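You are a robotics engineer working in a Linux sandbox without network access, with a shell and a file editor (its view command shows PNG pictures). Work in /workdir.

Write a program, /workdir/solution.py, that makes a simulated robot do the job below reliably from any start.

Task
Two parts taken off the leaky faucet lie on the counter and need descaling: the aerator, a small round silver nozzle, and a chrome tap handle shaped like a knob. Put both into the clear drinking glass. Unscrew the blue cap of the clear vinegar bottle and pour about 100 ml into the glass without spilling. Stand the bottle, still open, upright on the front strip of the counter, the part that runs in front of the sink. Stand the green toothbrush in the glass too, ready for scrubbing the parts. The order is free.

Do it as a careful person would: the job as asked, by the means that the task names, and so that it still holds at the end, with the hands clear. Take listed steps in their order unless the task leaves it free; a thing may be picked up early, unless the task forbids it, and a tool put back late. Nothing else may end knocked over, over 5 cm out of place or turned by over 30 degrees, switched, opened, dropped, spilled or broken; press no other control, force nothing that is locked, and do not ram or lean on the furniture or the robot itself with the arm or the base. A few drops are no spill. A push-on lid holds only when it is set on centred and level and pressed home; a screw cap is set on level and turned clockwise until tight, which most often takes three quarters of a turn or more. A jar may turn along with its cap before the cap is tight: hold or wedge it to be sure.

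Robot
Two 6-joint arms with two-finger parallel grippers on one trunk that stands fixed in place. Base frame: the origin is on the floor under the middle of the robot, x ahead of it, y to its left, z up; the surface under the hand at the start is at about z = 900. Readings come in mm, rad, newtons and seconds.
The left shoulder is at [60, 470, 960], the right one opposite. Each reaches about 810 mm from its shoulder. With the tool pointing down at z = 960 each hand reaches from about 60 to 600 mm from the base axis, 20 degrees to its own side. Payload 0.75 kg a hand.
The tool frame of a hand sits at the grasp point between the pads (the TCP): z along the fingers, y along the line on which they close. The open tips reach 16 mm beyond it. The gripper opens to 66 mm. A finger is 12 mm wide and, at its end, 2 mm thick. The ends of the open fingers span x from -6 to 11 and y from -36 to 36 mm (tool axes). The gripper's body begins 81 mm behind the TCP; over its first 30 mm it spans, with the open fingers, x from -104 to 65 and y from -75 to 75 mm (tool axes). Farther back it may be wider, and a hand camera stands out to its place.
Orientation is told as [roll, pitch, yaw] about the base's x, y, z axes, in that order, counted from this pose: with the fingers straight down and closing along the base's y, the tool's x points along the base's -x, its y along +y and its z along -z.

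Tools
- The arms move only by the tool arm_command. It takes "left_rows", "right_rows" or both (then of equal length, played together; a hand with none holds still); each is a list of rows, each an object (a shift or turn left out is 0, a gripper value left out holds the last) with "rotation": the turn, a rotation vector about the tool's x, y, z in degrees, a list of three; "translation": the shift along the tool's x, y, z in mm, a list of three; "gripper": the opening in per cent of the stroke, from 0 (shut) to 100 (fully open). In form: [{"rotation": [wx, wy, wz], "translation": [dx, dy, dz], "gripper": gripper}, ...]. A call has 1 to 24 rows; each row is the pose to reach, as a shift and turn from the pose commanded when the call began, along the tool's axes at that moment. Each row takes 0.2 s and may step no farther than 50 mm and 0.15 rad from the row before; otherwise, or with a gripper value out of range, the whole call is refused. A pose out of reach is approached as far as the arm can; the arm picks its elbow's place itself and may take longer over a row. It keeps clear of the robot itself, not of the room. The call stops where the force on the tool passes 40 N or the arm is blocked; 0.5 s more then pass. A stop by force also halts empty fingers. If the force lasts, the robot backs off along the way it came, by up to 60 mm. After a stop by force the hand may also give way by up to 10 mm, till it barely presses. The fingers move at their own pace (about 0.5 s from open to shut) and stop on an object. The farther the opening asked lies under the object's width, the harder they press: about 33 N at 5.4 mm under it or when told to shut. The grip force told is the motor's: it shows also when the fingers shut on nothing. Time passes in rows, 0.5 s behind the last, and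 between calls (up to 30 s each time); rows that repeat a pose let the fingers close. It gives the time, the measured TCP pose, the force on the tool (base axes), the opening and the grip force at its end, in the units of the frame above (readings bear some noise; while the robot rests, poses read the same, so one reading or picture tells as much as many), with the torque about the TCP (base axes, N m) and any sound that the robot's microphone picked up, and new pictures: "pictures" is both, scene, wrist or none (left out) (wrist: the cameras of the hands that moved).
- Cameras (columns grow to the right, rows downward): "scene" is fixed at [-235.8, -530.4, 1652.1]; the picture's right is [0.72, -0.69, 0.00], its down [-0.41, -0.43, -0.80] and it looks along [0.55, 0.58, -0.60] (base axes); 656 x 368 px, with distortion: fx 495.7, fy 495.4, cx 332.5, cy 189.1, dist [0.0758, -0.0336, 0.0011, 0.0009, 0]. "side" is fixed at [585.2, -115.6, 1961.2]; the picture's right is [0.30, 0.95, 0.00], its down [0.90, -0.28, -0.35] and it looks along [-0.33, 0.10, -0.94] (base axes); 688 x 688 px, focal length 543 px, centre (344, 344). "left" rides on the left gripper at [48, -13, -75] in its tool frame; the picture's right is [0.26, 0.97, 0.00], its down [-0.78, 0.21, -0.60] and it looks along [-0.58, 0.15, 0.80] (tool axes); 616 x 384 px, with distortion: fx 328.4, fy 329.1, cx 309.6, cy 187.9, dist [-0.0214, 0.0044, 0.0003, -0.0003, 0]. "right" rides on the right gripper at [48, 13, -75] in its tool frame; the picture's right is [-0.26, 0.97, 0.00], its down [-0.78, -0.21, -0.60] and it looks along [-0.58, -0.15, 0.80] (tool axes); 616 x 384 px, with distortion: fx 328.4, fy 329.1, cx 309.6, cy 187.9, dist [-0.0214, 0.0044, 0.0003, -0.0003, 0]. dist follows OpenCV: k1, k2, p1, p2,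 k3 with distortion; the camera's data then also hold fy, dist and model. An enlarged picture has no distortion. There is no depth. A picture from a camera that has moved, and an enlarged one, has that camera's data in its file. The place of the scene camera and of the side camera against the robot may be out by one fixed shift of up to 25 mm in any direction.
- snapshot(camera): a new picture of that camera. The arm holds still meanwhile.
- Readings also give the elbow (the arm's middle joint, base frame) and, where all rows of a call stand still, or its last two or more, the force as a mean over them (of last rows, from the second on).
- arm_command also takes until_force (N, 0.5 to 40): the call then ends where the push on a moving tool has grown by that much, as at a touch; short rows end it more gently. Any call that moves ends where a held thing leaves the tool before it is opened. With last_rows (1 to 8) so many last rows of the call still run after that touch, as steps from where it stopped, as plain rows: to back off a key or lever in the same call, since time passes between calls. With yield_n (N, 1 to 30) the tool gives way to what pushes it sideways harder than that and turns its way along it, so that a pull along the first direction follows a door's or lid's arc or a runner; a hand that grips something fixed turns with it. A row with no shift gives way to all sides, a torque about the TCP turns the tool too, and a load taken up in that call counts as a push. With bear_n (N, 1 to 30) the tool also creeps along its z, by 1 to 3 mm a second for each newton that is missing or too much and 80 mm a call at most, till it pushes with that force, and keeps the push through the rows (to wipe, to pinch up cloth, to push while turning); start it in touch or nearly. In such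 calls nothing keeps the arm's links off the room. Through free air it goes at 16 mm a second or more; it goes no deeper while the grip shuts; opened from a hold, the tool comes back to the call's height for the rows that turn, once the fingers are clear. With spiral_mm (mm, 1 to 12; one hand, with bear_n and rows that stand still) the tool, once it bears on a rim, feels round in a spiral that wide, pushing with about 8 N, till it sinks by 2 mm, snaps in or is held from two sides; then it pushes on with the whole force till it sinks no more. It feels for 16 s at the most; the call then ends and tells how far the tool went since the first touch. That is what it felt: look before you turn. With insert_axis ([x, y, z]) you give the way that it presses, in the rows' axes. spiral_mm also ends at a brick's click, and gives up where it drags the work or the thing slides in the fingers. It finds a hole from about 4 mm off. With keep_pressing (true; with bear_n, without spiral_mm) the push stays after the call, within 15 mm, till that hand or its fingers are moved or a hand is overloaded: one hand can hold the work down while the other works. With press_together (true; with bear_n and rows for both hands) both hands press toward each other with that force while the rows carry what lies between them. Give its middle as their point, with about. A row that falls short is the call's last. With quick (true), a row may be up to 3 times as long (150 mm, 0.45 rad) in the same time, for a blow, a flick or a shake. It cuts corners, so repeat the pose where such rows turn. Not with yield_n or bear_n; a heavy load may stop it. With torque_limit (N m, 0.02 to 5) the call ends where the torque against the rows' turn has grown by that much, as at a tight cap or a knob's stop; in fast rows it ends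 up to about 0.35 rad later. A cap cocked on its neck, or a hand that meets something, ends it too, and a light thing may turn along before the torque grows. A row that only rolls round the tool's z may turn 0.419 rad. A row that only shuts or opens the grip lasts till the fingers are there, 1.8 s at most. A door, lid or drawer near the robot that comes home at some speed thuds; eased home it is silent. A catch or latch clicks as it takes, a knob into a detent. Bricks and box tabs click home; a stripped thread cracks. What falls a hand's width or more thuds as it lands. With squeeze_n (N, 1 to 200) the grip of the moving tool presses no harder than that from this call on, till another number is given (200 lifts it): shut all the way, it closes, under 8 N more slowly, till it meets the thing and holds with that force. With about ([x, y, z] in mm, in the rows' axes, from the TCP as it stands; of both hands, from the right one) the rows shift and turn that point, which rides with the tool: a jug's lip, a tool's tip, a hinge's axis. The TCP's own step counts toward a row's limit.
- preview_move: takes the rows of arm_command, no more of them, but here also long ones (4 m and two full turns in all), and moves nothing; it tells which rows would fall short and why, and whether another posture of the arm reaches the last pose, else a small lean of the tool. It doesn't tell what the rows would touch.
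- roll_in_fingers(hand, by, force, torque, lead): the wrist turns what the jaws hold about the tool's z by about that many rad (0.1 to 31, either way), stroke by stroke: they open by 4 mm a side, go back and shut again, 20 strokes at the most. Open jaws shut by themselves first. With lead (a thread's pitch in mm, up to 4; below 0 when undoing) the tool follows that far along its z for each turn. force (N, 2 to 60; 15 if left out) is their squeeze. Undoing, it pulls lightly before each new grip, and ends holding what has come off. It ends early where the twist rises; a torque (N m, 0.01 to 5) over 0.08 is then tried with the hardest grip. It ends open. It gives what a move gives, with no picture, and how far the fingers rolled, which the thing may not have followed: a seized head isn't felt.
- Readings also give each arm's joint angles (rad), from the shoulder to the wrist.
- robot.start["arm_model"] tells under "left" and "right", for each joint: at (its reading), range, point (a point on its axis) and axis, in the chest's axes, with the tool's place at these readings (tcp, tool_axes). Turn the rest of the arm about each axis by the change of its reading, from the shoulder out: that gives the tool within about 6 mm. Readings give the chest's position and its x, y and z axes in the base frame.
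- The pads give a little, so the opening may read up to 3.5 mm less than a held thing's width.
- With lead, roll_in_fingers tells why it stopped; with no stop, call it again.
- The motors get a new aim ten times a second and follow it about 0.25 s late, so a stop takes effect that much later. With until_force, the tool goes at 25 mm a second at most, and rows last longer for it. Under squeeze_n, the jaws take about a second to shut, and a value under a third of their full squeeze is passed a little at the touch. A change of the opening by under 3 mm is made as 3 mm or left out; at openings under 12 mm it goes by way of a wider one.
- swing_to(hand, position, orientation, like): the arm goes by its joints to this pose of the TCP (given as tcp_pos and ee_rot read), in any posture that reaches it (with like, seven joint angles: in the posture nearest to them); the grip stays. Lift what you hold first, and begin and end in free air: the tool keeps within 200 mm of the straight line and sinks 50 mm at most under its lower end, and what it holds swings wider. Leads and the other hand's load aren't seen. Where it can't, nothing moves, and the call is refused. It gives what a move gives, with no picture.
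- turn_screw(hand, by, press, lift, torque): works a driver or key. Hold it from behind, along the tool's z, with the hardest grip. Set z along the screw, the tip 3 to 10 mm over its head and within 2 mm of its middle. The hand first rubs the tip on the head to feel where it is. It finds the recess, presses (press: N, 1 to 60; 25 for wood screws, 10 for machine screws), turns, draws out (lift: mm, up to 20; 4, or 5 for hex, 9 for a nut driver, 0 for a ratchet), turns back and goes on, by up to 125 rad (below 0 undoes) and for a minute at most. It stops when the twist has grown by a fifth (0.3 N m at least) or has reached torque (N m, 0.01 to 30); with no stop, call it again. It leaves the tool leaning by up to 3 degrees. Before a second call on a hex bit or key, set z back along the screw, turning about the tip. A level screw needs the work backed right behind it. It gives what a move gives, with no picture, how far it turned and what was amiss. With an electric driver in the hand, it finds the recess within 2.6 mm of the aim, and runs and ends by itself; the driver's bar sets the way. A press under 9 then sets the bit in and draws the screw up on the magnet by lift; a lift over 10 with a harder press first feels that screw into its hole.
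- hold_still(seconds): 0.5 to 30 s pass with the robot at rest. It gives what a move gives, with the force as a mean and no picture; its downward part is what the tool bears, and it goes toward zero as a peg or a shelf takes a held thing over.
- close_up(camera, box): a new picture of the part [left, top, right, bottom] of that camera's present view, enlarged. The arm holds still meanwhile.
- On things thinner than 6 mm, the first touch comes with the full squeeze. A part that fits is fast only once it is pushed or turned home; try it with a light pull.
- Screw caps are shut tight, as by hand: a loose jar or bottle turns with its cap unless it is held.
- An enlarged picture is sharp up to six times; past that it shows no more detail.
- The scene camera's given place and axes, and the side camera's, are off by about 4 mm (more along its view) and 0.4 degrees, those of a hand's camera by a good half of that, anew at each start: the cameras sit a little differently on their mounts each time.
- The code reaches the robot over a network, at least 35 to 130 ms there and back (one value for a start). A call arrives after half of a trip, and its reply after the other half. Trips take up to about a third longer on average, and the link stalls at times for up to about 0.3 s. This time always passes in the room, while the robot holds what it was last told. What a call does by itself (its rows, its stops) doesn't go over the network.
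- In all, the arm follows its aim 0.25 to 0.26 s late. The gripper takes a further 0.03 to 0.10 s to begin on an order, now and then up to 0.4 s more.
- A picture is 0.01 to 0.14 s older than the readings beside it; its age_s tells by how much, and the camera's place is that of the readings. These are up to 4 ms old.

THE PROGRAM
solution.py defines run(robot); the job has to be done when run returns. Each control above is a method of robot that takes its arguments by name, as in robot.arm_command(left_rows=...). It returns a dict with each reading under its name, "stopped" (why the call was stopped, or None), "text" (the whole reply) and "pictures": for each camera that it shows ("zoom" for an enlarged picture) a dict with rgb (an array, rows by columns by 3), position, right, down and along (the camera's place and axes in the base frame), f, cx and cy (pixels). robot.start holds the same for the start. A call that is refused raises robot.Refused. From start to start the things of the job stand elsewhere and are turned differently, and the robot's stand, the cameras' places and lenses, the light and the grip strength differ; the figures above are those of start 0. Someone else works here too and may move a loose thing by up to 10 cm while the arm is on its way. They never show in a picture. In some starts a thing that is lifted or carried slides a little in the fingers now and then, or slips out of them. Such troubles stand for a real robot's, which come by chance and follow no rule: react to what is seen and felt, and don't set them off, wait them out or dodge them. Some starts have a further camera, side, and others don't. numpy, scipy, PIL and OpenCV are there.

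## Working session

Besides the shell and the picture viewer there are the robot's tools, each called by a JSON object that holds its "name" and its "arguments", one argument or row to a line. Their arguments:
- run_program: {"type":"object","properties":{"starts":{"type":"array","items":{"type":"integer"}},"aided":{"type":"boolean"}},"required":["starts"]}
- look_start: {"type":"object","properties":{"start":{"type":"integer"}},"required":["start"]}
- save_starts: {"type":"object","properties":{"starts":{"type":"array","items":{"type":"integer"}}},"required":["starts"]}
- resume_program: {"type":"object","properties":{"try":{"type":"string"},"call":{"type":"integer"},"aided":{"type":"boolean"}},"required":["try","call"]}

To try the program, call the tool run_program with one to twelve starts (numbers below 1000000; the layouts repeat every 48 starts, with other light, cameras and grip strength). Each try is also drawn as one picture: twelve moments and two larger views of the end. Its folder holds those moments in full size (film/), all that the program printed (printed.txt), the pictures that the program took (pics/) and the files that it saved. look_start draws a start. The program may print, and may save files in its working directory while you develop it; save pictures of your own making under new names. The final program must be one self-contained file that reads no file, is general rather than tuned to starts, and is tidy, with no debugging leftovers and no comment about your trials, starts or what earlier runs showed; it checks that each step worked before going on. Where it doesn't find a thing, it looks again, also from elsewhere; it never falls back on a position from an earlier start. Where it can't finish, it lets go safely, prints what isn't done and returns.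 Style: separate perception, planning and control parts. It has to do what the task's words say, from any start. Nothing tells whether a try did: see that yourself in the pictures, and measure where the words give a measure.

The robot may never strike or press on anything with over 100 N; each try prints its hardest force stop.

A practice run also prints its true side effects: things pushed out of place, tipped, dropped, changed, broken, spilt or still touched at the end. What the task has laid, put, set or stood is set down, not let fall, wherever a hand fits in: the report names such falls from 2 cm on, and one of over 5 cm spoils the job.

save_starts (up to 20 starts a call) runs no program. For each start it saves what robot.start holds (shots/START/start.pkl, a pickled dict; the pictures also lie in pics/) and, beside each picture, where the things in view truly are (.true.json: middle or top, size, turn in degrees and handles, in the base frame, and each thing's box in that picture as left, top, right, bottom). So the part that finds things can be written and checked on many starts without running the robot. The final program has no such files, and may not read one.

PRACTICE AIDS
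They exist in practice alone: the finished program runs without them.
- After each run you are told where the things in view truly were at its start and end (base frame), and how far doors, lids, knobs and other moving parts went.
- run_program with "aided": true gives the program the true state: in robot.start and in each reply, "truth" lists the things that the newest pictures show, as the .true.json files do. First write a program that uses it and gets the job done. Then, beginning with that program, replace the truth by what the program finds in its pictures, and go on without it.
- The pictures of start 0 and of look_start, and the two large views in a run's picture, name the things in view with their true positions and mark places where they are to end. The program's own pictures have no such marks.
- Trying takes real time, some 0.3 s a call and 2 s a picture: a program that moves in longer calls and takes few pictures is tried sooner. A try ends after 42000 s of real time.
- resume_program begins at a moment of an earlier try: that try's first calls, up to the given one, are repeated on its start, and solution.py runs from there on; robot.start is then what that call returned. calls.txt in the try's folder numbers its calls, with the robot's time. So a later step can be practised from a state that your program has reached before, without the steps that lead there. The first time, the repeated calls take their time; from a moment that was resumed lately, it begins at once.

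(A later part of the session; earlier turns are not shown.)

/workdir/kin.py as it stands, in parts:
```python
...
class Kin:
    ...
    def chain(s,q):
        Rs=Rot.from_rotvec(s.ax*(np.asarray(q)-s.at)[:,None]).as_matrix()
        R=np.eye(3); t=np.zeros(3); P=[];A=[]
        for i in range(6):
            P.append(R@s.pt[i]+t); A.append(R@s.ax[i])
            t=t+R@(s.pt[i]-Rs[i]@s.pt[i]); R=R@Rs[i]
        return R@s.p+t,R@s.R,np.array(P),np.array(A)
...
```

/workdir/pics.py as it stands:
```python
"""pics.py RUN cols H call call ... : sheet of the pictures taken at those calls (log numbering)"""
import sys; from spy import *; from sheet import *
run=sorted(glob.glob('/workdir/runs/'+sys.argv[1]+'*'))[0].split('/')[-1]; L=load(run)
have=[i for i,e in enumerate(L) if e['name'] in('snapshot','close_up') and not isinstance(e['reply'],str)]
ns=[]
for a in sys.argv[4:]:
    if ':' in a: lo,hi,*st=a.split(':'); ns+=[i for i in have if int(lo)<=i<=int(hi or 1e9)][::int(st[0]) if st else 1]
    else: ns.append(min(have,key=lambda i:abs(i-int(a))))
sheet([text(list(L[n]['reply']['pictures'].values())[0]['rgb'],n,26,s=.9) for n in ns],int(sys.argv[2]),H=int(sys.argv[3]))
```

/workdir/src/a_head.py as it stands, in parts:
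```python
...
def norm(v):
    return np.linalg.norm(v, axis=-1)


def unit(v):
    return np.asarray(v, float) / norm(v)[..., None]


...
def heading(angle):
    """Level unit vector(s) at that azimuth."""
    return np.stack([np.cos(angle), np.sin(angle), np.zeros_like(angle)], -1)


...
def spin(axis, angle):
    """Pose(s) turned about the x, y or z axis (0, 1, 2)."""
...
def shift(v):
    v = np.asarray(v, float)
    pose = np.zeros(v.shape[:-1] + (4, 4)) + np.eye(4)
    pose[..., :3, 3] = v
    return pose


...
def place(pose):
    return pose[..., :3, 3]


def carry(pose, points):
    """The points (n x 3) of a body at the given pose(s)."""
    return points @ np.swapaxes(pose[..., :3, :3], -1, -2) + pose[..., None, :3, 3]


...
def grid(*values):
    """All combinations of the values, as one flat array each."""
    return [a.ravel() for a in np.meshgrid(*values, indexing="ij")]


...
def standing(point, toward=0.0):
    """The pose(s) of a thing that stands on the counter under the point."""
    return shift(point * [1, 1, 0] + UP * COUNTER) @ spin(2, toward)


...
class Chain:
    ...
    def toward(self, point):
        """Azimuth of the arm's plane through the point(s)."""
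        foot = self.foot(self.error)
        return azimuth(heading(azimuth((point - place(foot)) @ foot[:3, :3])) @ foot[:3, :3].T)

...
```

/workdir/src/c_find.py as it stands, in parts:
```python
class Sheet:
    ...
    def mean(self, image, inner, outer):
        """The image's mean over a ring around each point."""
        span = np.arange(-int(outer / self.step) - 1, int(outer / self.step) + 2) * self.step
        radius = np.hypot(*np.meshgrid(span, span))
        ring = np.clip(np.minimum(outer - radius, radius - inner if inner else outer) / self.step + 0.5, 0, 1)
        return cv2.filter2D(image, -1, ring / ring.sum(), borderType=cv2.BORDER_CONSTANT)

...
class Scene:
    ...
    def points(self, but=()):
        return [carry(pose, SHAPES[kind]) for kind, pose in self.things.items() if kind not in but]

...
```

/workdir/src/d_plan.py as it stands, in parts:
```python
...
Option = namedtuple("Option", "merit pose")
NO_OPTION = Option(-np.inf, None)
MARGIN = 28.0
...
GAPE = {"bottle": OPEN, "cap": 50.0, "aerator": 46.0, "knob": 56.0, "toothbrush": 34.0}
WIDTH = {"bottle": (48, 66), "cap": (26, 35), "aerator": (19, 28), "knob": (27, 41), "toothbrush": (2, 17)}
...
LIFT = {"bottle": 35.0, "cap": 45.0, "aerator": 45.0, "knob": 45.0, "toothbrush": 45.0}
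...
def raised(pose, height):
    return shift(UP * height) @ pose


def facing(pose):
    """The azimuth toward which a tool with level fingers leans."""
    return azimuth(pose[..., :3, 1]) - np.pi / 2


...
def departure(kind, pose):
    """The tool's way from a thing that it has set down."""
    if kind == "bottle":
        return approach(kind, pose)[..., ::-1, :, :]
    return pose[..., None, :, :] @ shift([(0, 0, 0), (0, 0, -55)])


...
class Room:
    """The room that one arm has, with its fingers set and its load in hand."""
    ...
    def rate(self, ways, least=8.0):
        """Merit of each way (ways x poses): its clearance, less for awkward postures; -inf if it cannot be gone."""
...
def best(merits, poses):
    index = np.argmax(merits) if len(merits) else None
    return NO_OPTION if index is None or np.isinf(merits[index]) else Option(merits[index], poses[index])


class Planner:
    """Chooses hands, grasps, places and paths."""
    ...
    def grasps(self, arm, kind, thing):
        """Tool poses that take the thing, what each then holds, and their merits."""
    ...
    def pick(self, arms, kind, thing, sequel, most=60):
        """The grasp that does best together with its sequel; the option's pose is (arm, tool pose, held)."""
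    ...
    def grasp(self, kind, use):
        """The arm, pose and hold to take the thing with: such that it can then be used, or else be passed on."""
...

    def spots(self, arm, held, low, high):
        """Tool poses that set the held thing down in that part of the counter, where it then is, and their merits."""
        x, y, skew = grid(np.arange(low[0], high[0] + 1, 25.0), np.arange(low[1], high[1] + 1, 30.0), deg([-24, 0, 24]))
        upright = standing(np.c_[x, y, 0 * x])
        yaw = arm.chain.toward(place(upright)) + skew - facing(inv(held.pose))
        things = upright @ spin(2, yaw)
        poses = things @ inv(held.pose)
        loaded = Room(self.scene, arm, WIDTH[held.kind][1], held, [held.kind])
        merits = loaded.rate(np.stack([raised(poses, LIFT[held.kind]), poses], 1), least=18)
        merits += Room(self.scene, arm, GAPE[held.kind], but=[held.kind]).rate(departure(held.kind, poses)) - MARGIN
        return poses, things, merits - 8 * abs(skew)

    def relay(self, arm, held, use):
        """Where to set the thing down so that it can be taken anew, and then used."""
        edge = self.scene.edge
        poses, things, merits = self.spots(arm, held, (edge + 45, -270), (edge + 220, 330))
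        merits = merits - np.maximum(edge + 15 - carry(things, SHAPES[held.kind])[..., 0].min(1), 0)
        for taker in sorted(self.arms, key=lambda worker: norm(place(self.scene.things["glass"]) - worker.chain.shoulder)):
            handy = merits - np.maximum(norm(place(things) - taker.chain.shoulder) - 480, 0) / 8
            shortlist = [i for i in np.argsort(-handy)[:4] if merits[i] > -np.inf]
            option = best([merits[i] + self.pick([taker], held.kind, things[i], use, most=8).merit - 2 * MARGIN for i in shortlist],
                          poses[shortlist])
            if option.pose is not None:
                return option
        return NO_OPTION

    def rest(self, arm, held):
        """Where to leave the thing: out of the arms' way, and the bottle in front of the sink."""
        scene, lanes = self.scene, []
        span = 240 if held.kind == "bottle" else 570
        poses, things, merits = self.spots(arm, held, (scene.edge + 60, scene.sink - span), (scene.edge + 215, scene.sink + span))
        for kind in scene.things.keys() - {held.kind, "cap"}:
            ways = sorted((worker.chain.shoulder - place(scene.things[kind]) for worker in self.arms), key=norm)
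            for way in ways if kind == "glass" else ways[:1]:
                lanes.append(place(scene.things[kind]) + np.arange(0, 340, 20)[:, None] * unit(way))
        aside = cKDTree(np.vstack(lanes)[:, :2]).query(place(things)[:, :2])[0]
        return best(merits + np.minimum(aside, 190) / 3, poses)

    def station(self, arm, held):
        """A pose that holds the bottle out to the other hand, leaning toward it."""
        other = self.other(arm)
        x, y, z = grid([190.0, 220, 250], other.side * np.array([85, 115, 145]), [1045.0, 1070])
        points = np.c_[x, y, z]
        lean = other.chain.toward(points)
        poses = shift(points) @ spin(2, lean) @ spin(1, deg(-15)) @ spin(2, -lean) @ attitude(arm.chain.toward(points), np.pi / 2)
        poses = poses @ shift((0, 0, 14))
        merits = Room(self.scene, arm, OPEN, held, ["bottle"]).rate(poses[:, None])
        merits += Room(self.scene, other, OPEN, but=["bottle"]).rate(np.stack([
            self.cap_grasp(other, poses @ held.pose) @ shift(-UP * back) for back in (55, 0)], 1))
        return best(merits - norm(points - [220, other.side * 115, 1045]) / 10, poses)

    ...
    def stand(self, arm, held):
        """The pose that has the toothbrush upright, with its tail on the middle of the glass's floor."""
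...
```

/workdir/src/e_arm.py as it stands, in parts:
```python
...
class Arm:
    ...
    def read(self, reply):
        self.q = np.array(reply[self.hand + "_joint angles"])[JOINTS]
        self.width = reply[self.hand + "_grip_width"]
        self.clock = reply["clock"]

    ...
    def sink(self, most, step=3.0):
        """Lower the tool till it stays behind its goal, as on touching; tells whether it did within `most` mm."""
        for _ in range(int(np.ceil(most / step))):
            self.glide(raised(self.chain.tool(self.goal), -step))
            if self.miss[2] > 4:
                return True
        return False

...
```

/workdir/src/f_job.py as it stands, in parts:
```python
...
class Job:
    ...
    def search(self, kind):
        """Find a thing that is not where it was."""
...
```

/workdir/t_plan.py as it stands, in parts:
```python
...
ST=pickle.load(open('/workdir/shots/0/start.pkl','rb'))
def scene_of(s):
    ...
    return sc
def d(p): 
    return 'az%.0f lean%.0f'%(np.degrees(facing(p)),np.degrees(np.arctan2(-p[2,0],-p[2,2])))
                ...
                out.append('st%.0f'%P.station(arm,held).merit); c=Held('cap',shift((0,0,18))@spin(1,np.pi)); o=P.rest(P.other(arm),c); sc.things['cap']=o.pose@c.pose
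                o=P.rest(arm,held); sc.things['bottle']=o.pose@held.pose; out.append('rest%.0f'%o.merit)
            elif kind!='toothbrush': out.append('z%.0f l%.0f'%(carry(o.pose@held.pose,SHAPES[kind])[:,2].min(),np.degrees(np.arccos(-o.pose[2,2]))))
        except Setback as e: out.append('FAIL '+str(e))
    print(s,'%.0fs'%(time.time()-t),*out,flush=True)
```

```bash
cd /workdir && export OMP_NUM_THREADS=1 OPENBLAS_NUM_THREADS=1 && cat > t1.py <<'E'
from t_plan import *
for s in(41,46):
    sc=scene_of(s); r=types.SimpleNamespace(start=ST); arms=[Arm(r,h) for h in('left','right')]; P=Planner(sc,arms)
    for a in arms: a.goal=a.q=PARK
    arm,pose,held=P.grasp('bottle',P.pour); o=P.rest(arm,held); sc.things['bottle']=o.pose@held.pose; print('bottle',place(sc.things['bottle']))
    for k in('aerator','knob'): del sc.things[k]
    a=arms[0]
    poses,helds,m=P.grasps(a,'toothbrush',sc.things['toothbrush'])
    skew, lean, bank, along = grid([-12, 0, 12], np.arange(-40, 41, 10), [-12, 0, 12], [64.0, 72, 84])
    print((m>-np.inf).sum())
    for i in np.where((skew==0)&(bank==0)&(along==72))[0]:
        h=Held('toothbrush',helds[i]); print(lean[i],round(m[i]if m[i]>-99 else -99),[P.stand(b,h).merit for b in arms])
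E
python t1.py
```

```text
bottle [ 655. -340.  900.]
117
-40 10 [-inf, np.float64(19.92308410092361)]
-30 22 [-inf, np.float64(26.228344096541562)]
-20 24 [-inf, np.float64(16.79484879393903)]
-10 26 [-inf, np.float64(20.54576004841805)]
0 -99 [-inf, np.float64(19.10773268416082)]
10 -99 [-inf, np.float64(16.78612099669327)]
20 -99 [-inf, np.float64(10.234485455402528)]
30 -99 [-inf, -inf]
40 -99 [-inf, -inf]
bottle [430. 100. 900.]
0
-40 -99 [np.float64(16.319986871778383), np.float64(28.0)]
-30 -99 [np.float64(19.16880859602427), np.float64(22.54181940319053)]
-20 -99 [np.float64(15.086407785481276), np.float64(17.018389852635128)]
-10 -99 [np.float64(12.918212404462274), np.float64(22.352701240714303)]
0 -99 [np.float64(11.657678887783737), np.float64(20.801432038990285)]
10 -99 [np.float64(7.111688145476796), np.float64(16.683469169842674)]
20 -99 [np.float64(1.9385506029720876), np.float64(10.06634146508273)]
30 -99 [-inf, -inf]
40 -99 [-inf, -inf]
```

```bash
cd /workdir && export OMP_NUM_THREADS=1 OPENBLAS_NUM_THREADS=1 && cat > ed.py <<'E'
def edit(p,*pairs):
    s=open(p).read()
    for a,b in pairs:
        assert s.count(a)==1,(p,a,s.count(a)); s=s.replace(a,b)
    open(p,'w').write(s)
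def swap(p,a,b,new):
    s=open(p).read(); assert s.count(a)==1,(a,s.count(a)); i=s.index(a); j=s.index(b,i) if b else len(s); open(p,'w').write(s[:i]+new+s[j:])
E
python - <<'E'
from ed import *
swap('src/d_plan.py','    def spots(self','    def station(','''    def spots(self, arm, held, low, high):
        """Tool poses that set the held thing down in that part of the counter, where it then is, and their merits."""
        skews = deg(np.arange(-135, 181, 45) if held.kind == "toothbrush" else [-24, 0, 24])
        x, y, skew = grid(np.arange(low[0], high[0] + 1, 25.0), np.arange(low[1], high[1] + 1, 30.0), skews)
        upright = standing(np.c_[x, y, 0 * x])
        yaw = arm.chain.toward(place(upright)) + skew - facing(inv(held.pose))
        things = upright @ spin(2, yaw) @ shift(-SHAPES[held.kind].mean(0) * [1, 1, 0])
        poses = things @ inv(held.pose)
        loaded = Room(self.scene, arm, WIDTH[held.kind][1], held, [held.kind])
        merits = loaded.rate(np.stack([raised(poses, LIFT[held.kind]), poses], 1), least=18)
        merits += Room(self.scene, arm, GAPE[held.kind], but=[held.kind]).rate(departure(held.kind, poses)) - MARGIN
        return poses, things, merits - 3 * abs(skew) / skews.max()

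    def relay(self, arm, held, use):
        """Where to set the thing down so that it can be taken anew, and then used."""
        edge = self.scene.edge
        poses, things, merits = self.spots(arm, held, (edge + 45, -270), (edge + 220, 330))
        merits = merits - np.maximum(edge + 15 - carry(things, SHAPES[held.kind])[..., 0].min(1), 0)
        for taker in sorted(self.arms, key=lambda worker: norm(place(self.scene.things["glass"]) - worker.chain.shoulder)):
            handy = merits - np.maximum(norm(place(things) - taker.chain.shoulder) - 480, 0) / 8
            options = (Option(merits[i] + self.pick([taker], held.kind, things[i], use, most=8).merit - 2 * MARGIN, poses[i])
                       for i in np.argsort(-handy)[:16] if merits[i] > -np.inf)
            shortlist = list(itertools.islice((option for option in options if option.merit > -np.inf), 4))
            if shortlist:
                return max(shortlist, key=lambda option: option.merit)
        return NO_OPTION

    def rest(self, arm, held):
        """Where to leave the thing: out of the arms' way, and the bottle in front of the sink."""
        scene, lanes = self.scene, []
        poses, things, merits = self.spots(arm, held, (scene.edge + 60, scene.sink - 570), (scene.edge + 215, scene.sink + 570))
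        for kind in scene.things.keys() - {held.kind, "cap"}:
            for point in carry(scene.things[kind], np.outer([-35, 20, 75] if kind == "toothbrush" else [0], [1, 0, 0])):
                ways = sorted((worker.chain.shoulder - point for worker in self.arms), key=norm)
                lanes += [point + np.arange(0, 340, 20)[:, None] * unit(way) for way in (ways if kind == "glass" else ways[:1])]
        aside = cKDTree(np.vstack(lanes)[:, :2]).query(place(things)[:, :2])[0]
        astray = np.maximum(abs(place(things)[:, 1] - scene.sink) - 240, 0) * (held.kind == "bottle")
        return best(merits + np.minimum(aside, 190) / 3 - np.maximum(105 - aside, 0) - astray / 4 - 15 * (astray > 0), poses)

''')
s=open('t_plan.py').read()
s=s.replace("out.append('rest%.0f'%o.merit)","out.append('rest%.0f@%.0f'%(o.merit,place(sc.things['bottle'])[1]-sc.sink))")
s=s.replace("    sc=scene_of(s); r=types","    sc=scene_of(s)\n    if s>=48: perturb(sc,s)\n    r=types")
s=s.replace("def d(p)","""def perturb(sc,s):
    rng=np.random.default_rng(s); k=THINGS[rng.integers(5)]
    for _ in range(200):
        T=shift(heading(rng.uniform(0,7))*rng.uniform(40,100))@sc.things[k]; p=carry(T,SHAPES[k])
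        if cKDTree(np.vstack([sc.clutter,*sc.points([k])])[:,:2]).query(p[:,:2])[0].min()>30 and p[:,0].min()>sc.edge+5 and p[:,0].max()<sc.edge+275: sc.things[k]=T; print(end=''); sc.moved=k; return
def d(p)""")
s=s.replace("print(s,'%.0fs'%(time.time()-t),","print(s,getattr(sc,'moved',''),'%.0fs'%(time.time()-t),")
open('t_plan.py','w').write(s)
E
(python t_plan.py $(seq 0 2 191) > /tmp/p0.txt 2>&1 &  python t_plan.py $(seq 1 2 191) > /tmp/p1.txt 2>&1; wait); sort -n /tmp/p0.txt /tmp/p1.txt | sed 's/ z[0-9]* l[0-9]*//g' | grep -E "FAIL|NOVIEW|Error|RELAY| -[0-9]|@-?(2[5-9]|[3-9][0-9])[0-9]"; wc -l /tmp/p?.txt
```

```text
14  1s bo:r 20/27 V230/30/-61 st54 rest70@-60 ae:r 28/21 kn:r 19/23 to:l -3/14 V246/36/112
18  24s bo:r 26/23 V230/30/-53 st54 rest64@-120 ae:r 20/5 kn:r 15/16 RELAY-5 to:r 20/15 V299/25/-87
19  20s RELAY21 bo:r 28/23 V288/30/-143 st54 rest80@30 ae:r 2/23 kn:r 21/24 RELAY3 to:r 10/28 V242/27/-116
20  10s bo:r 28/27 V230/30/-55 st54 rest72@90 ae:r 27/21 kn:r 18/23 RELAY13 to:r 22/23 V242/27/-95
27  12s bo:r 28/28 V288/30/-64 st54 rest80@150 ae:r 27/21 kn:r 23/22 RELAY15 to:r 21/28 V299/25/-90
28  1s bo:l 16/24 V230/30/97 st54 rest10@480 ae:r 28/21 kn:r 19/21 to:l 15/25 V246/36/137
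35  5s bo:l 18/28 V287/30/83 st52 rest71@90 RELAY-5 ae:l 2/22 kn:l 18/23 to:l 26/19 V242/27/109
39  19s bo:r 25/27 V230/30/-56 st54 rest70@180 ae:r 27/20 kn:r 22/22 RELAY14 to:r 22/23 V299/25/-96
40  1s bo:r -0/24 V230/30/-103 st54 rest70@30 ae:r 26/12 kn:l 20/23 to:l 16/25 V246/36/112
41  21s bo:r 24/25 V230/30/-65 st54 rest78@-240 ae:r 26/16 kn:r 19/18 RELAY-12 to:r 9/20 V368/24/-105
66 knob 27s bo:r 26/23 V230/30/-53 st54 rest64@-120 ae:r 20/5 kn:r 15/16 RELAY-5 to:r 20/15 V299/25/-87
67 aerator 25s RELAY21 bo:r 28/23 V288/30/-143 st54 rest74@60 ae:r -0/23 kn:r 21/24 RELAY-23 to:r 6/21 V242/27/-116
68 toothbrush 11s bo:r 28/27 V230/30/-55 st54 rest68@60 ae:r 27/21 kn:r 18/23 RELAY13 to:r 22/23 V299/25/-95
75 aerator 13s bo:r 28/28 V288/30/-64 st54 rest80@150 ae:r 27/22 kn:r 23/22 RELAY15 to:r 21/28 V299/25/-90
83 aerator 6s bo:l 18/28 V287/30/83 st52 rest71@90 RELAY-5 ae:l 2/22 kn:l 18/23 to:l 26/19 V242/27/109
87 aerator 19s bo:r 25/27 V230/30/-56 st54 rest70@180 ae:r 27/20 kn:r 22/22 RELAY14 to:r 22/23 V299/25/-96
88 toothbrush 1s bo:r -0/24 V230/30/-103 st54 rest70@30 ae:r 26/12 kn:l 20/23 to:l 24/22 V242/27/112
89 knob 33s bo:r 24/25 V230/30/-65 st54 rest56@180 ae:r 28/16 kn:r 20/17 RELAY-25 to:r 7/25 V453/33/-105
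114 bottle 27s RELAY23 bo:r 28/23 V230/30/-53 st54 rest64@-120 ae:r 20/5 kn:r 15/16 RELAY-5 to:r 20/15 V299/25/-87
115 aerator 12s RELAY21 bo:r 28/23 V288/30/-143 st54 rest82@0 FAIL no hand can take the aerator kn:r 21/24 RELAY6 to:r 11/28 V242/27/-116
116 glass 12s bo:r 28/27 V230/30/-69 st54 rest83@60 ae:r 23/23 kn:r 20/24 RELAY12 to:r 22/22 V242/27/-95
123 bottle 13s bo:r 28/28 V288/30/-64 st54 rest80@150 ae:r 27/21 kn:r 23/22 RELAY15 to:r 21/28 V299/25/-90
131 toothbrush 6s bo:l 18/28 V287/30/83 st52 rest71@90 RELAY-5 ae:l 2/22 kn:l 18/23 to:l 22/22 V242/27/109
135 toothbrush 21s bo:r 25/27 V230/30/-56 st54 rest70@180 ae:r 27/20 kn:r 22/22 RELAY14 to:r 22/23 V299/25/-96
136 knob 1s bo:r -0/24 V230/30/-103 st54 rest70@30 ae:r 27/12 kn:l 24/24 to:l 16/25 V246/36/112
137 toothbrush 11s bo:r 24/25 V230/30/-65 st54 rest78@-240 ae:r 26/16 kn:r 19/18 RELAY-22 to:r 11/10 V368/24/-105
158 toothbrush 2s bo:r 20/27 V230/30/-61 st54 rest70@-60 ae:r 28/21 kn:r 19/23 to:l -1/14 V246/36/112
162 toothbrush 26s bo:r 26/23 V230/30/-53 st54 rest64@-120 ae:r 20/5 kn:r 15/16 RELAY-5 to:r 20/15 V299/25/-87
163 toothbrush 29s RELAY21 bo:r 28/23 V288/30/-143 st54 rest82@30 ae:r 2/23 kn:r 21/24 RELAY9 to:r 11/28 V242/27/-116
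164 toothbrush 17s bo:r 28/27 V230/30/-55 st54 rest72@90 ae:r 27/21 kn:r 18/23 RELAY13 to:r 22/23 V242/27/-95
171 aerator 12s bo:r 28/28 V288/30/-64 st54 rest80@150 ae:r 28/21 kn:r 23/22 RELAY15 to:r 21/28 V299/25/-90
176 glass 10s bo:l 28/22 V230/30/97 st54 rest72@240 ae:r 25/14 RELAY7 kn:l 15/21 to:l 22/28 V246/36/90
179 knob 4s bo:l 18/28 V287/30/83 st54 rest71@90 RELAY18 ae:l 25/21 kn:l 11/21 to:l 26/19 V242/27/109
183 knob 18s bo:r 25/23 V357/30/-136 st54 rest70@180 ae:r 27/20 kn:r 21/22 RELAY14 to:r 22/23 V299/25/-96
185 glass 17s bo:r 24/23 V437/30/-133 st54 rest75@-240 ae:r 26/20 kn:r 21/21 RELAY-12 to:r 9/20 V242/27/-93
   96 /tmp/p0.txt
   96 /tmp/p1.txt
  192 total
```

```bash
cd /workdir && export OMP_NUM_THREADS=1 OPENBLAS_NUM_THREADS=1 && sed -i 's/np.maximum(105 - aside, 0) - astray \/ 4 - 15 \* (astray > 0)/np.maximum(90 - aside, 0) - astray \/ 4 - 25 * (astray > 0)/' src/d_plan.py && python t_plan.py 28 46 76 94 124 142 172 190 15 13 | sed 's/ z[0-9]* l[0-9]*//g'
```

```text
28  2s bo:l 16/24 V230/30/97 st54 rest12@180 ae:r 28/21 kn:r 19/21 to:l 13/12 V242/27/102
46  1s bo:l 17/27 V230/30/95 st54 rest47@120 ae:r 28/21 kn:r 20/23 to:l 20/24 V246/36/151
76 toothbrush 1s bo:l 16/27 V230/30/97 st54 rest49@120 ae:r 28/21 kn:r 19/21 to:l 17/25 V246/36/107
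94 bottle 1s bo:l 28/27 V230/30/95 st54 rest47@120 ae:r 28/21 kn:r 20/23 to:l 20/24 V246/36/151
124 knob 1s bo:l 16/24 V230/30/97 st54 rest33@-120 ae:r 27/21 kn:r 18/21 to:l 15/25 V372/34/107
142 bottle 1s bo:l 28/27 V230/30/95 st54 rest47@120 ae:r 28/21 kn:r 20/23 to:l 20/24 V246/36/151
172 glass 1s bo:l 28/26 V230/30/87 st54 rest58@60 ae:r 28/10 kn:r 14/16 to:l 15/18 V246/36/132
190 glass 1s bo:l 28/25 V230/30/85 st54 rest61@30 ae:r 28/15 kn:r 18/17 to:l 22/22 V242/27/120
15  1s bo:r 24/27 V287/30/-79 st54 rest59@180 ae:r 28/20 kn:r 23/20 to:l 22/21 V246/36/109
13  2s bo:l 28/23 V230/30/79 st54 rest62@90 ae:r 26/6 kn:r 20/12 to:l 19/14 V242/27/107
```

{"name": "run_program", "arguments": {
  "starts": [0,1,5]
}}

```text
start 0: the program ran to its end; ended at 1512 s after 1176 calls; force stops 0; side effects: none; picture: runs/028_start0/film.png
truly, at the start (base frame, mm): aerator middle [295.0, -256.0, 905.0], turned 157.0 degrees; glass middle [434.0, -65.0, 955.0], turned -43.0 degrees; cold tap handle middle [427.0, -187.0, 924.0], turned 129.0 degrees; vinegar bottle middle [413.0, 64.0, 1009.0], turned -51.0 degrees; counter front strip top [385.0, -100.0, 900.0], turned -90.0 degrees; toothbrush middle [345.0, 217.0, 908.0], turned 114.0 degrees; scrubbing brush middle [560.0, 388.0, 942.0], turned -87.0 degrees; vinegar bottle cap middle [413.0, 64.0, 1113.0], turned -51.0 degrees
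truly, at the end (base frame, mm): aerator middle [443.0, -52.0, 921.0], turned 173.0 degrees; glass middle [434.0, -65.0, 955.0], turned -43.0 degrees; cold tap handle middle [437.0, -65.0, 947.0], turned 50.0 degrees; vinegar bottle middle [458.0, 76.0, 1009.0], turned -53.0 degrees; counter front strip top [385.0, -100.0, 900.0], turned -90.0 degrees; toothbrush middle [419.0, -43.0, 1011.0], turned 7.0 degrees
truly, parts that move: right sink cupboard door turns from 0 (shut) to 100 (open) degrees: 0 at the start, 0 to 0 on the way, 0 at the end; spout outlet turns from 0 (shut) to 0 (open) degrees: 0 at the start, 0 to 0 on the way, 0 at the end; swing spout turns from -60 (shut) to 60 (open) degrees: 17 at the start, 17 to 17 on the way, 17 at the end; left sink cupboard door turns from 0 (shut) to 100 (open) degrees: 0 at the start, 0 to 0 on the way, 0 at the end
The glass holds about 101 ml.
Setback: the toothbrush is not to be seen in the glass.
Setback: the toothbrush is nowhere to be seen.
Setback: the toothbrush is nowhere to be seen.
Setback: the toothbrush is nowhere to be seen.
Not done: standing the toothbrush in the glass.

start 1: the program ran to its end; ended at 925 s after 771 calls; force stops 0; side effects: none; picture: runs/028_start1/film.png
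truly, at the start (base frame, mm): aerator middle [541.0, -166.0, 905.0], turned -2.0 degrees; glass middle [398.0, 13.0, 955.0], turned 51.0 degrees; cold tap handle middle [408.0, -205.0, 924.0], turned 41.0 degrees; vinegar bottle middle [428.0, 116.0, 1009.0], turned 2.0 degrees; counter front strip top [435.0, -50.0, 900.0], turned -90.0 degrees; toothbrush middle [362.0, 264.0, 908.0], turned -126.0 degrees; vinegar bottle cap middle [428.0, 116.0, 1113.0], turned 2.0 degrees; scrubbing brush middle [610.0, 478.0, 942.0], turned -87.0 degrees
truly, at the end (base frame, mm): aerator middle [404.0, 24.0, 921.0], turned 35.0 degrees; glass middle [398.0, 13.0, 955.0], turned 51.0 degrees; cold tap handle middle [407.0, 12.0, 946.0], turned 22.0 degrees; vinegar bottle middle [504.0, 161.0, 1009.0], turned 11.0 degrees; counter front strip top [435.0, -50.0, 900.0], turned -90.0 degrees; toothbrush middle [406.0, 37.0, 1006.0], turned 16.0 degrees
truly, parts that move: right unit drawer slides from 0 (shut) to 495 (open) mm: 0 at the start, 0 to 0 on the way, 0 at the end
The glass holds about 104 ml.
Setback: the toothbrush is not to be seen in the glass.
Setback: the toothbrush is nowhere to be seen.
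Setback: the toothbrush is nowhere to be seen.
Setback: the toothbrush is nowhere to be seen.
Not done: standing the toothbrush in the glass.

start 5: the program ran to its end; ended at 1363 s after 1197 calls; force stops 0; side effects: none; picture: runs/028_start5/film.png
truly, at the start (base frame, mm): aerator middle [396.0, -139.0, 905.0], turned -102.0 degrees; glass middle [455.0, -17.0, 955.0], turned 114.0 degrees; cold tap handle middle [421.0, -235.0, 924.0], turned 13.0 degrees; vinegar bottle middle [371.0, 154.0, 1009.0], turned 125.0 degrees; counter front strip top [385.0, 0.0, 900.0], turned -90.0 degrees; toothbrush middle [431.0, 305.0, 908.0], turned -128.0 degrees; vinegar bottle cap middle [371.0, 154.0, 1113.0], turned 125.0 degrees; scrubbing brush middle [560.0, 399.0, 942.0], turned -87.0 degrees
truly, at the end (base frame, mm): aerator middle [466.0, -9.0, 921.0], turned -68.0 degrees; glass middle [455.0, -17.0, 955.0], turned 114.0 degrees; cold tap handle middle [454.0, -331.0, 924.0], turned 3.0 degrees; vinegar bottle middle [304.0, 4.0, 1009.0], turned 124.0 degrees; counter front strip top [385.0, 0.0, 900.0], turned -90.0 degrees; toothbrush middle [468.0, -37.0, 1011.0], turned -74.0 degrees
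truly, parts that move: top left unit drawer slides from 0 (shut) to 495 (open) mm: 0 at the start, 0 to 0 on the way, 0 at the end; second left unit drawer slides from 0 (shut) to 495 (open) mm: 0 at the start, 0 to 0 on the way, 0 at the end; spout outlet turns from 0 (shut) to 0 (open) degrees: 0 at the start, 0 to 0 on the way, 0 at the end; swing spout turns from -60 (shut) to 60 (open) degrees: 17 at the start, 17 to 17 on the way, 17 at the end; right sink cupboard door turns from 0 (shut) to 100 (open) degrees: 0 at the start, 0 to 0 on the way, 0 at the end; left sink cupboard door turns from 0 (shut) to 100 (open) degrees: 0 at the start, 0 to 0 on the way, 0 at the end
The glass holds about 108 ml.
Setback: the glass does not stay in its place.
Setback: the glass does not stay in its place.
Setback: the glass does not stay in its place.
Setback: the glass does not stay in its place.
Setback: the glass does not stay in its place.
Setback: the toothbrush is not to be seen in the glass.
Setback: no hand can take the toothbrush.
Setback: no hand can take the toothbrush.
Setback: no hand can take the toothbrush.
Not done: putting the tap handle into the glass; standing the toothbrush in the glass.
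```

```bash
cd /workdir && cat > lg <<'E'
#!/bin/bash
# lg RUN [from-pattern] [to-pattern] : compact log
f=$(ls -d /workdir/runs/$1* | head -1)/log.txt
sed -n "/${2:-survey}/,/${3:-NOEND}/p" $f | grep -v "#[0-9]* \(swing\|trim\|follow\|grip\|sink\|look_over\|bring\|line_up\|dose\|right\)" | python3 -c "
import sys,re
o=[];p=[];last='';ring=''
for l in sys.stdin:
    l=l.rstrip()
    m=re.search(r'liquid_in .*-> \((\S+) (\S+)\)',l)
    if m: last='%.0f/%.0f'%(float(m[1]),1000*float(m[2])); continue
    m=re.search(r'find_ring .* (\S+)\)',l)
    if m: ring=' ring '+m[1]; continue
    m=re.search(r'look .*tilt (\S+)',l)
    if m: p.append(m[1]+':'+last); continue
    if p: print('   ',' '.join(p[-12:])); p=[]
    print(l.replace(' yaw 0','').replace('(   ) ','').replace(' arr','')[:130]+ring); ring=''
if p: print('   ',' '.join(p[-12:]))"
E
for s in 0 1; do ./lg 028_start$s 'stand_brush' '!! stand_brush' | head -14; done; ./lg 028_start5 survey '!! stand_brush' | head -90
```

```text
#337 stand_brush
 #337 offer_brush
  #337 take toothbrush
   #343 refine toothbrush -> True P[362, 185, 900] yaw 114
   #348 refine toothbrush -> True P[362, 184, 900] yaw 114
   #375 refine glass -> True P[436, -64, 900] ring 0.607
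  #375 watch L 135 -> True
   #376 green_bar 70 -> [[298.06, 132.38], [309.31, 303.49]]
  #376 fit_brush P[426, -57, 1158] P[68, 0, 43] -> P[57, -6, 43]
 #391 probe L P[451, -66, 1041] -> 44.3
 #414 probe L P[411, -38, 1041] -> 12.8
 #423 green_bar 30 ->
!! stand_brush Setback the toothbrush is not to be seen in the glass
#425 stand_brush
#365 stand_brush
 #365 offer_brush
  #365 take toothbrush
   #371 refine toothbrush -> True P[383, 295, 900] yaw -126
   #376 refine toothbrush -> True P[383, 295, 900] yaw -126
   #407 refine glass -> True P[398, 13, 900] ring 0.612
  #407 watch L 135 -> True
   #408 green_bar 70 -> [[294.04, 130.15], [323.81, 274.9]]
  #408 fit_brush P[391, 25, 1164] P[87, 0, 4] -> P[85, 1, 3]
 #426 probe L P[404, 4, 1057] -> 47.8
 #452 probe L P[375, 43, 1057] -> 2.35
 #461 green_bar 30 ->
!! stand_brush Setback the toothbrush is not to be seen in the glass
#463 stand_brush
#0 survey
 #58 find bottle -> True P[370, 155, 900]
 #58 find glass -> True P[454, -16, 900]
 #58 find toothbrush -> True P[453, 335, 900] yaw -127
 #58 find aerator -> True P[395, -138, 900]
 #58 find knob -> True P[419, -236, 900] yaw 10
#58 uncap
 #58 take bottle
   #64 fit_blue -> ([1.5, 1.09, 1.47] 0.711)
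  #64 refine bottle -> True P[371, 156, 900]
   #69 fit_blue -> ([-0.09, -0.34, 1.36] 0.733)
  #69 refine bottle -> True P[371, 156, 900]
 #84 fit_blue -> ([-0.65, -3.28, -4.46] 0.878)
 #89 fit_blue -> ([0.39, 0.14, -0.27] 0.8)
 #99 comes_off R L -> True
#100 leave cap
 #100 put L P[454, 570, 918]
#120 pour
   #131 refine glass -> True P[453, -16, 900] ring 0.72
  #131 watch R 105 -> True
 #133 fit_blue -> ([-0.5, -3.58, 2.64] 0.5)
 #135 refine glass -> True P[456, -17, 900] ring 0.371
    62.0:157/8
  #137 bout 100
    84.3:155/8 85.0:157/9 85.8:0/5 86.6:12/13 87.4:21/29 87.9:28/47 88.5:41/69 89.1:52/85 89.7:63/70 90.3:77/78 91.0:96/57 82.0:108/90
#200 leave bottle
 #202 put R P[310, 18, 1026]
   #226 fit_blue -> ([-3.59, 2.02, -1.76] 0.544)
  #226 refine bottle -> True P[302, 1, 900]
#226 drop aerator
  #226 take aerator
   #235 refine aerator -> True P[395, -139, 900] ring 0.618
   #237 refine aerator -> True P[395, -139, 900] ring 0.601
  #257 refine glass -> True P[454, -14, 900] ring 0.231
  #261 refine glass -> False P[454, -14, 900] ring 0.127
  #262 search glass
   #289 find glass -> True P[454, -16, 900]
  #295 refine glass -> True P[454, -15, 900] ring 0.224
  #297 refine glass -> False P[454, -15, 900] ring 0.119
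  #298 search glass
   #322 find glass -> True P[454, -16, 900]
  #327 refine glass -> True P[458, -14, 900] ring 0.269
  #332 refine glass -> False P[458, -14, 900] ring 0.125
  #333 search glass
   #357 find glass -> True P[454, -16, 900]
  #360 refine glass -> True P[458, -15, 900] ring 0.254
  #365 refine glass -> False P[458, -15, 900] ring 0.133
  #366 search glass
   #393 find glass -> True P[454, -16, 900]
 !! bring Setback the glass does not stay in its place
!! drop Setback the glass does not stay in its place
#393 recover
#395 drop aerator
  #401 refine glass -> True P[453, -15, 900] ring 0.229
  #406 refine glass -> True P[457, -15, 900] ring 0.239
 #415 refine glass -> True P[458, -15, 900] ring 0.252
#415 drop knob
  #415 take knob
   #422 refine knob -> True P[417, -235, 900] yaw 10 ring 0.388
   #427 refine knob -> True P[419, -234, 900] yaw 10 ring 0.342
  #439 refine glass -> False P[458, -15, 900] ring 0.148
  #440 search glass
   #464 find glass -> True P[455, -16, 900]
  #467 refine glass -> True P[459, -13, 900] ring 0.167
  #472 refine glass -> False P[459, -13, 900] ring 0.00158
  #473 search glass
   #497 find glass -> True P[454, -16, 900]
  #500 refine glass -> True P[460, -13, 900] ring 0.201
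  #505 refine glass -> False P[460, -13, 900] ring 0.0305
  #506 search glass
   #533 find glass -> True P[454, -16, 900]
  #536 refine glass -> True P[460, -14, 900] ring 0.18
  #541 refine glass -> False P[460, -14, 900] ring 0.0252
  #542 search glass
   #566 find glass -> True P[455, -16, 900]
 !! bring Setback the glass does not stay in its place
!! drop Setback the glass does not stay in its place
#566 recover
#568 drop knob
  #572 refine glass -> True P[459, -13, 900] ring 0.17
  #574 refine glass -> False P[459, -13, 900] ring 0.00195
  #575 search glass
   #599 find glass -> True P[454, -16, 900]
  #602 refine glass -> True P[460, -12, 900] ring 0.167
  #607 refine glass -> False P[460, -12, 900] ring 0.0226
  #608 search glass
   #635 find glass -> True P[454, -16, 900]
  #641 refine glass -> True P[460, -12, 900] ring 0.178
  #643 refine glass -> False P[460, -12, 900] ring 0.00933
  #644 search glass
```

```bash
cd /workdir && python pics.py 028_start0 3 300 376 392 423 && cp v/a.png v/b.png && python pics.py 028_start1 3 300 408 427 461 && python -c "
import cv2,numpy as np
a=cv2.imread('v/b.png');b=cv2.imread('v/a.png')
import os; os.system('python pics.py 028_start5 3 300 257 261 406 439 467 472'); c=cv2.imread('v/a.png')
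cv2.imwrite('v/a.png',np.vstack([a,b,c]))"
```

```text
(no output)
```

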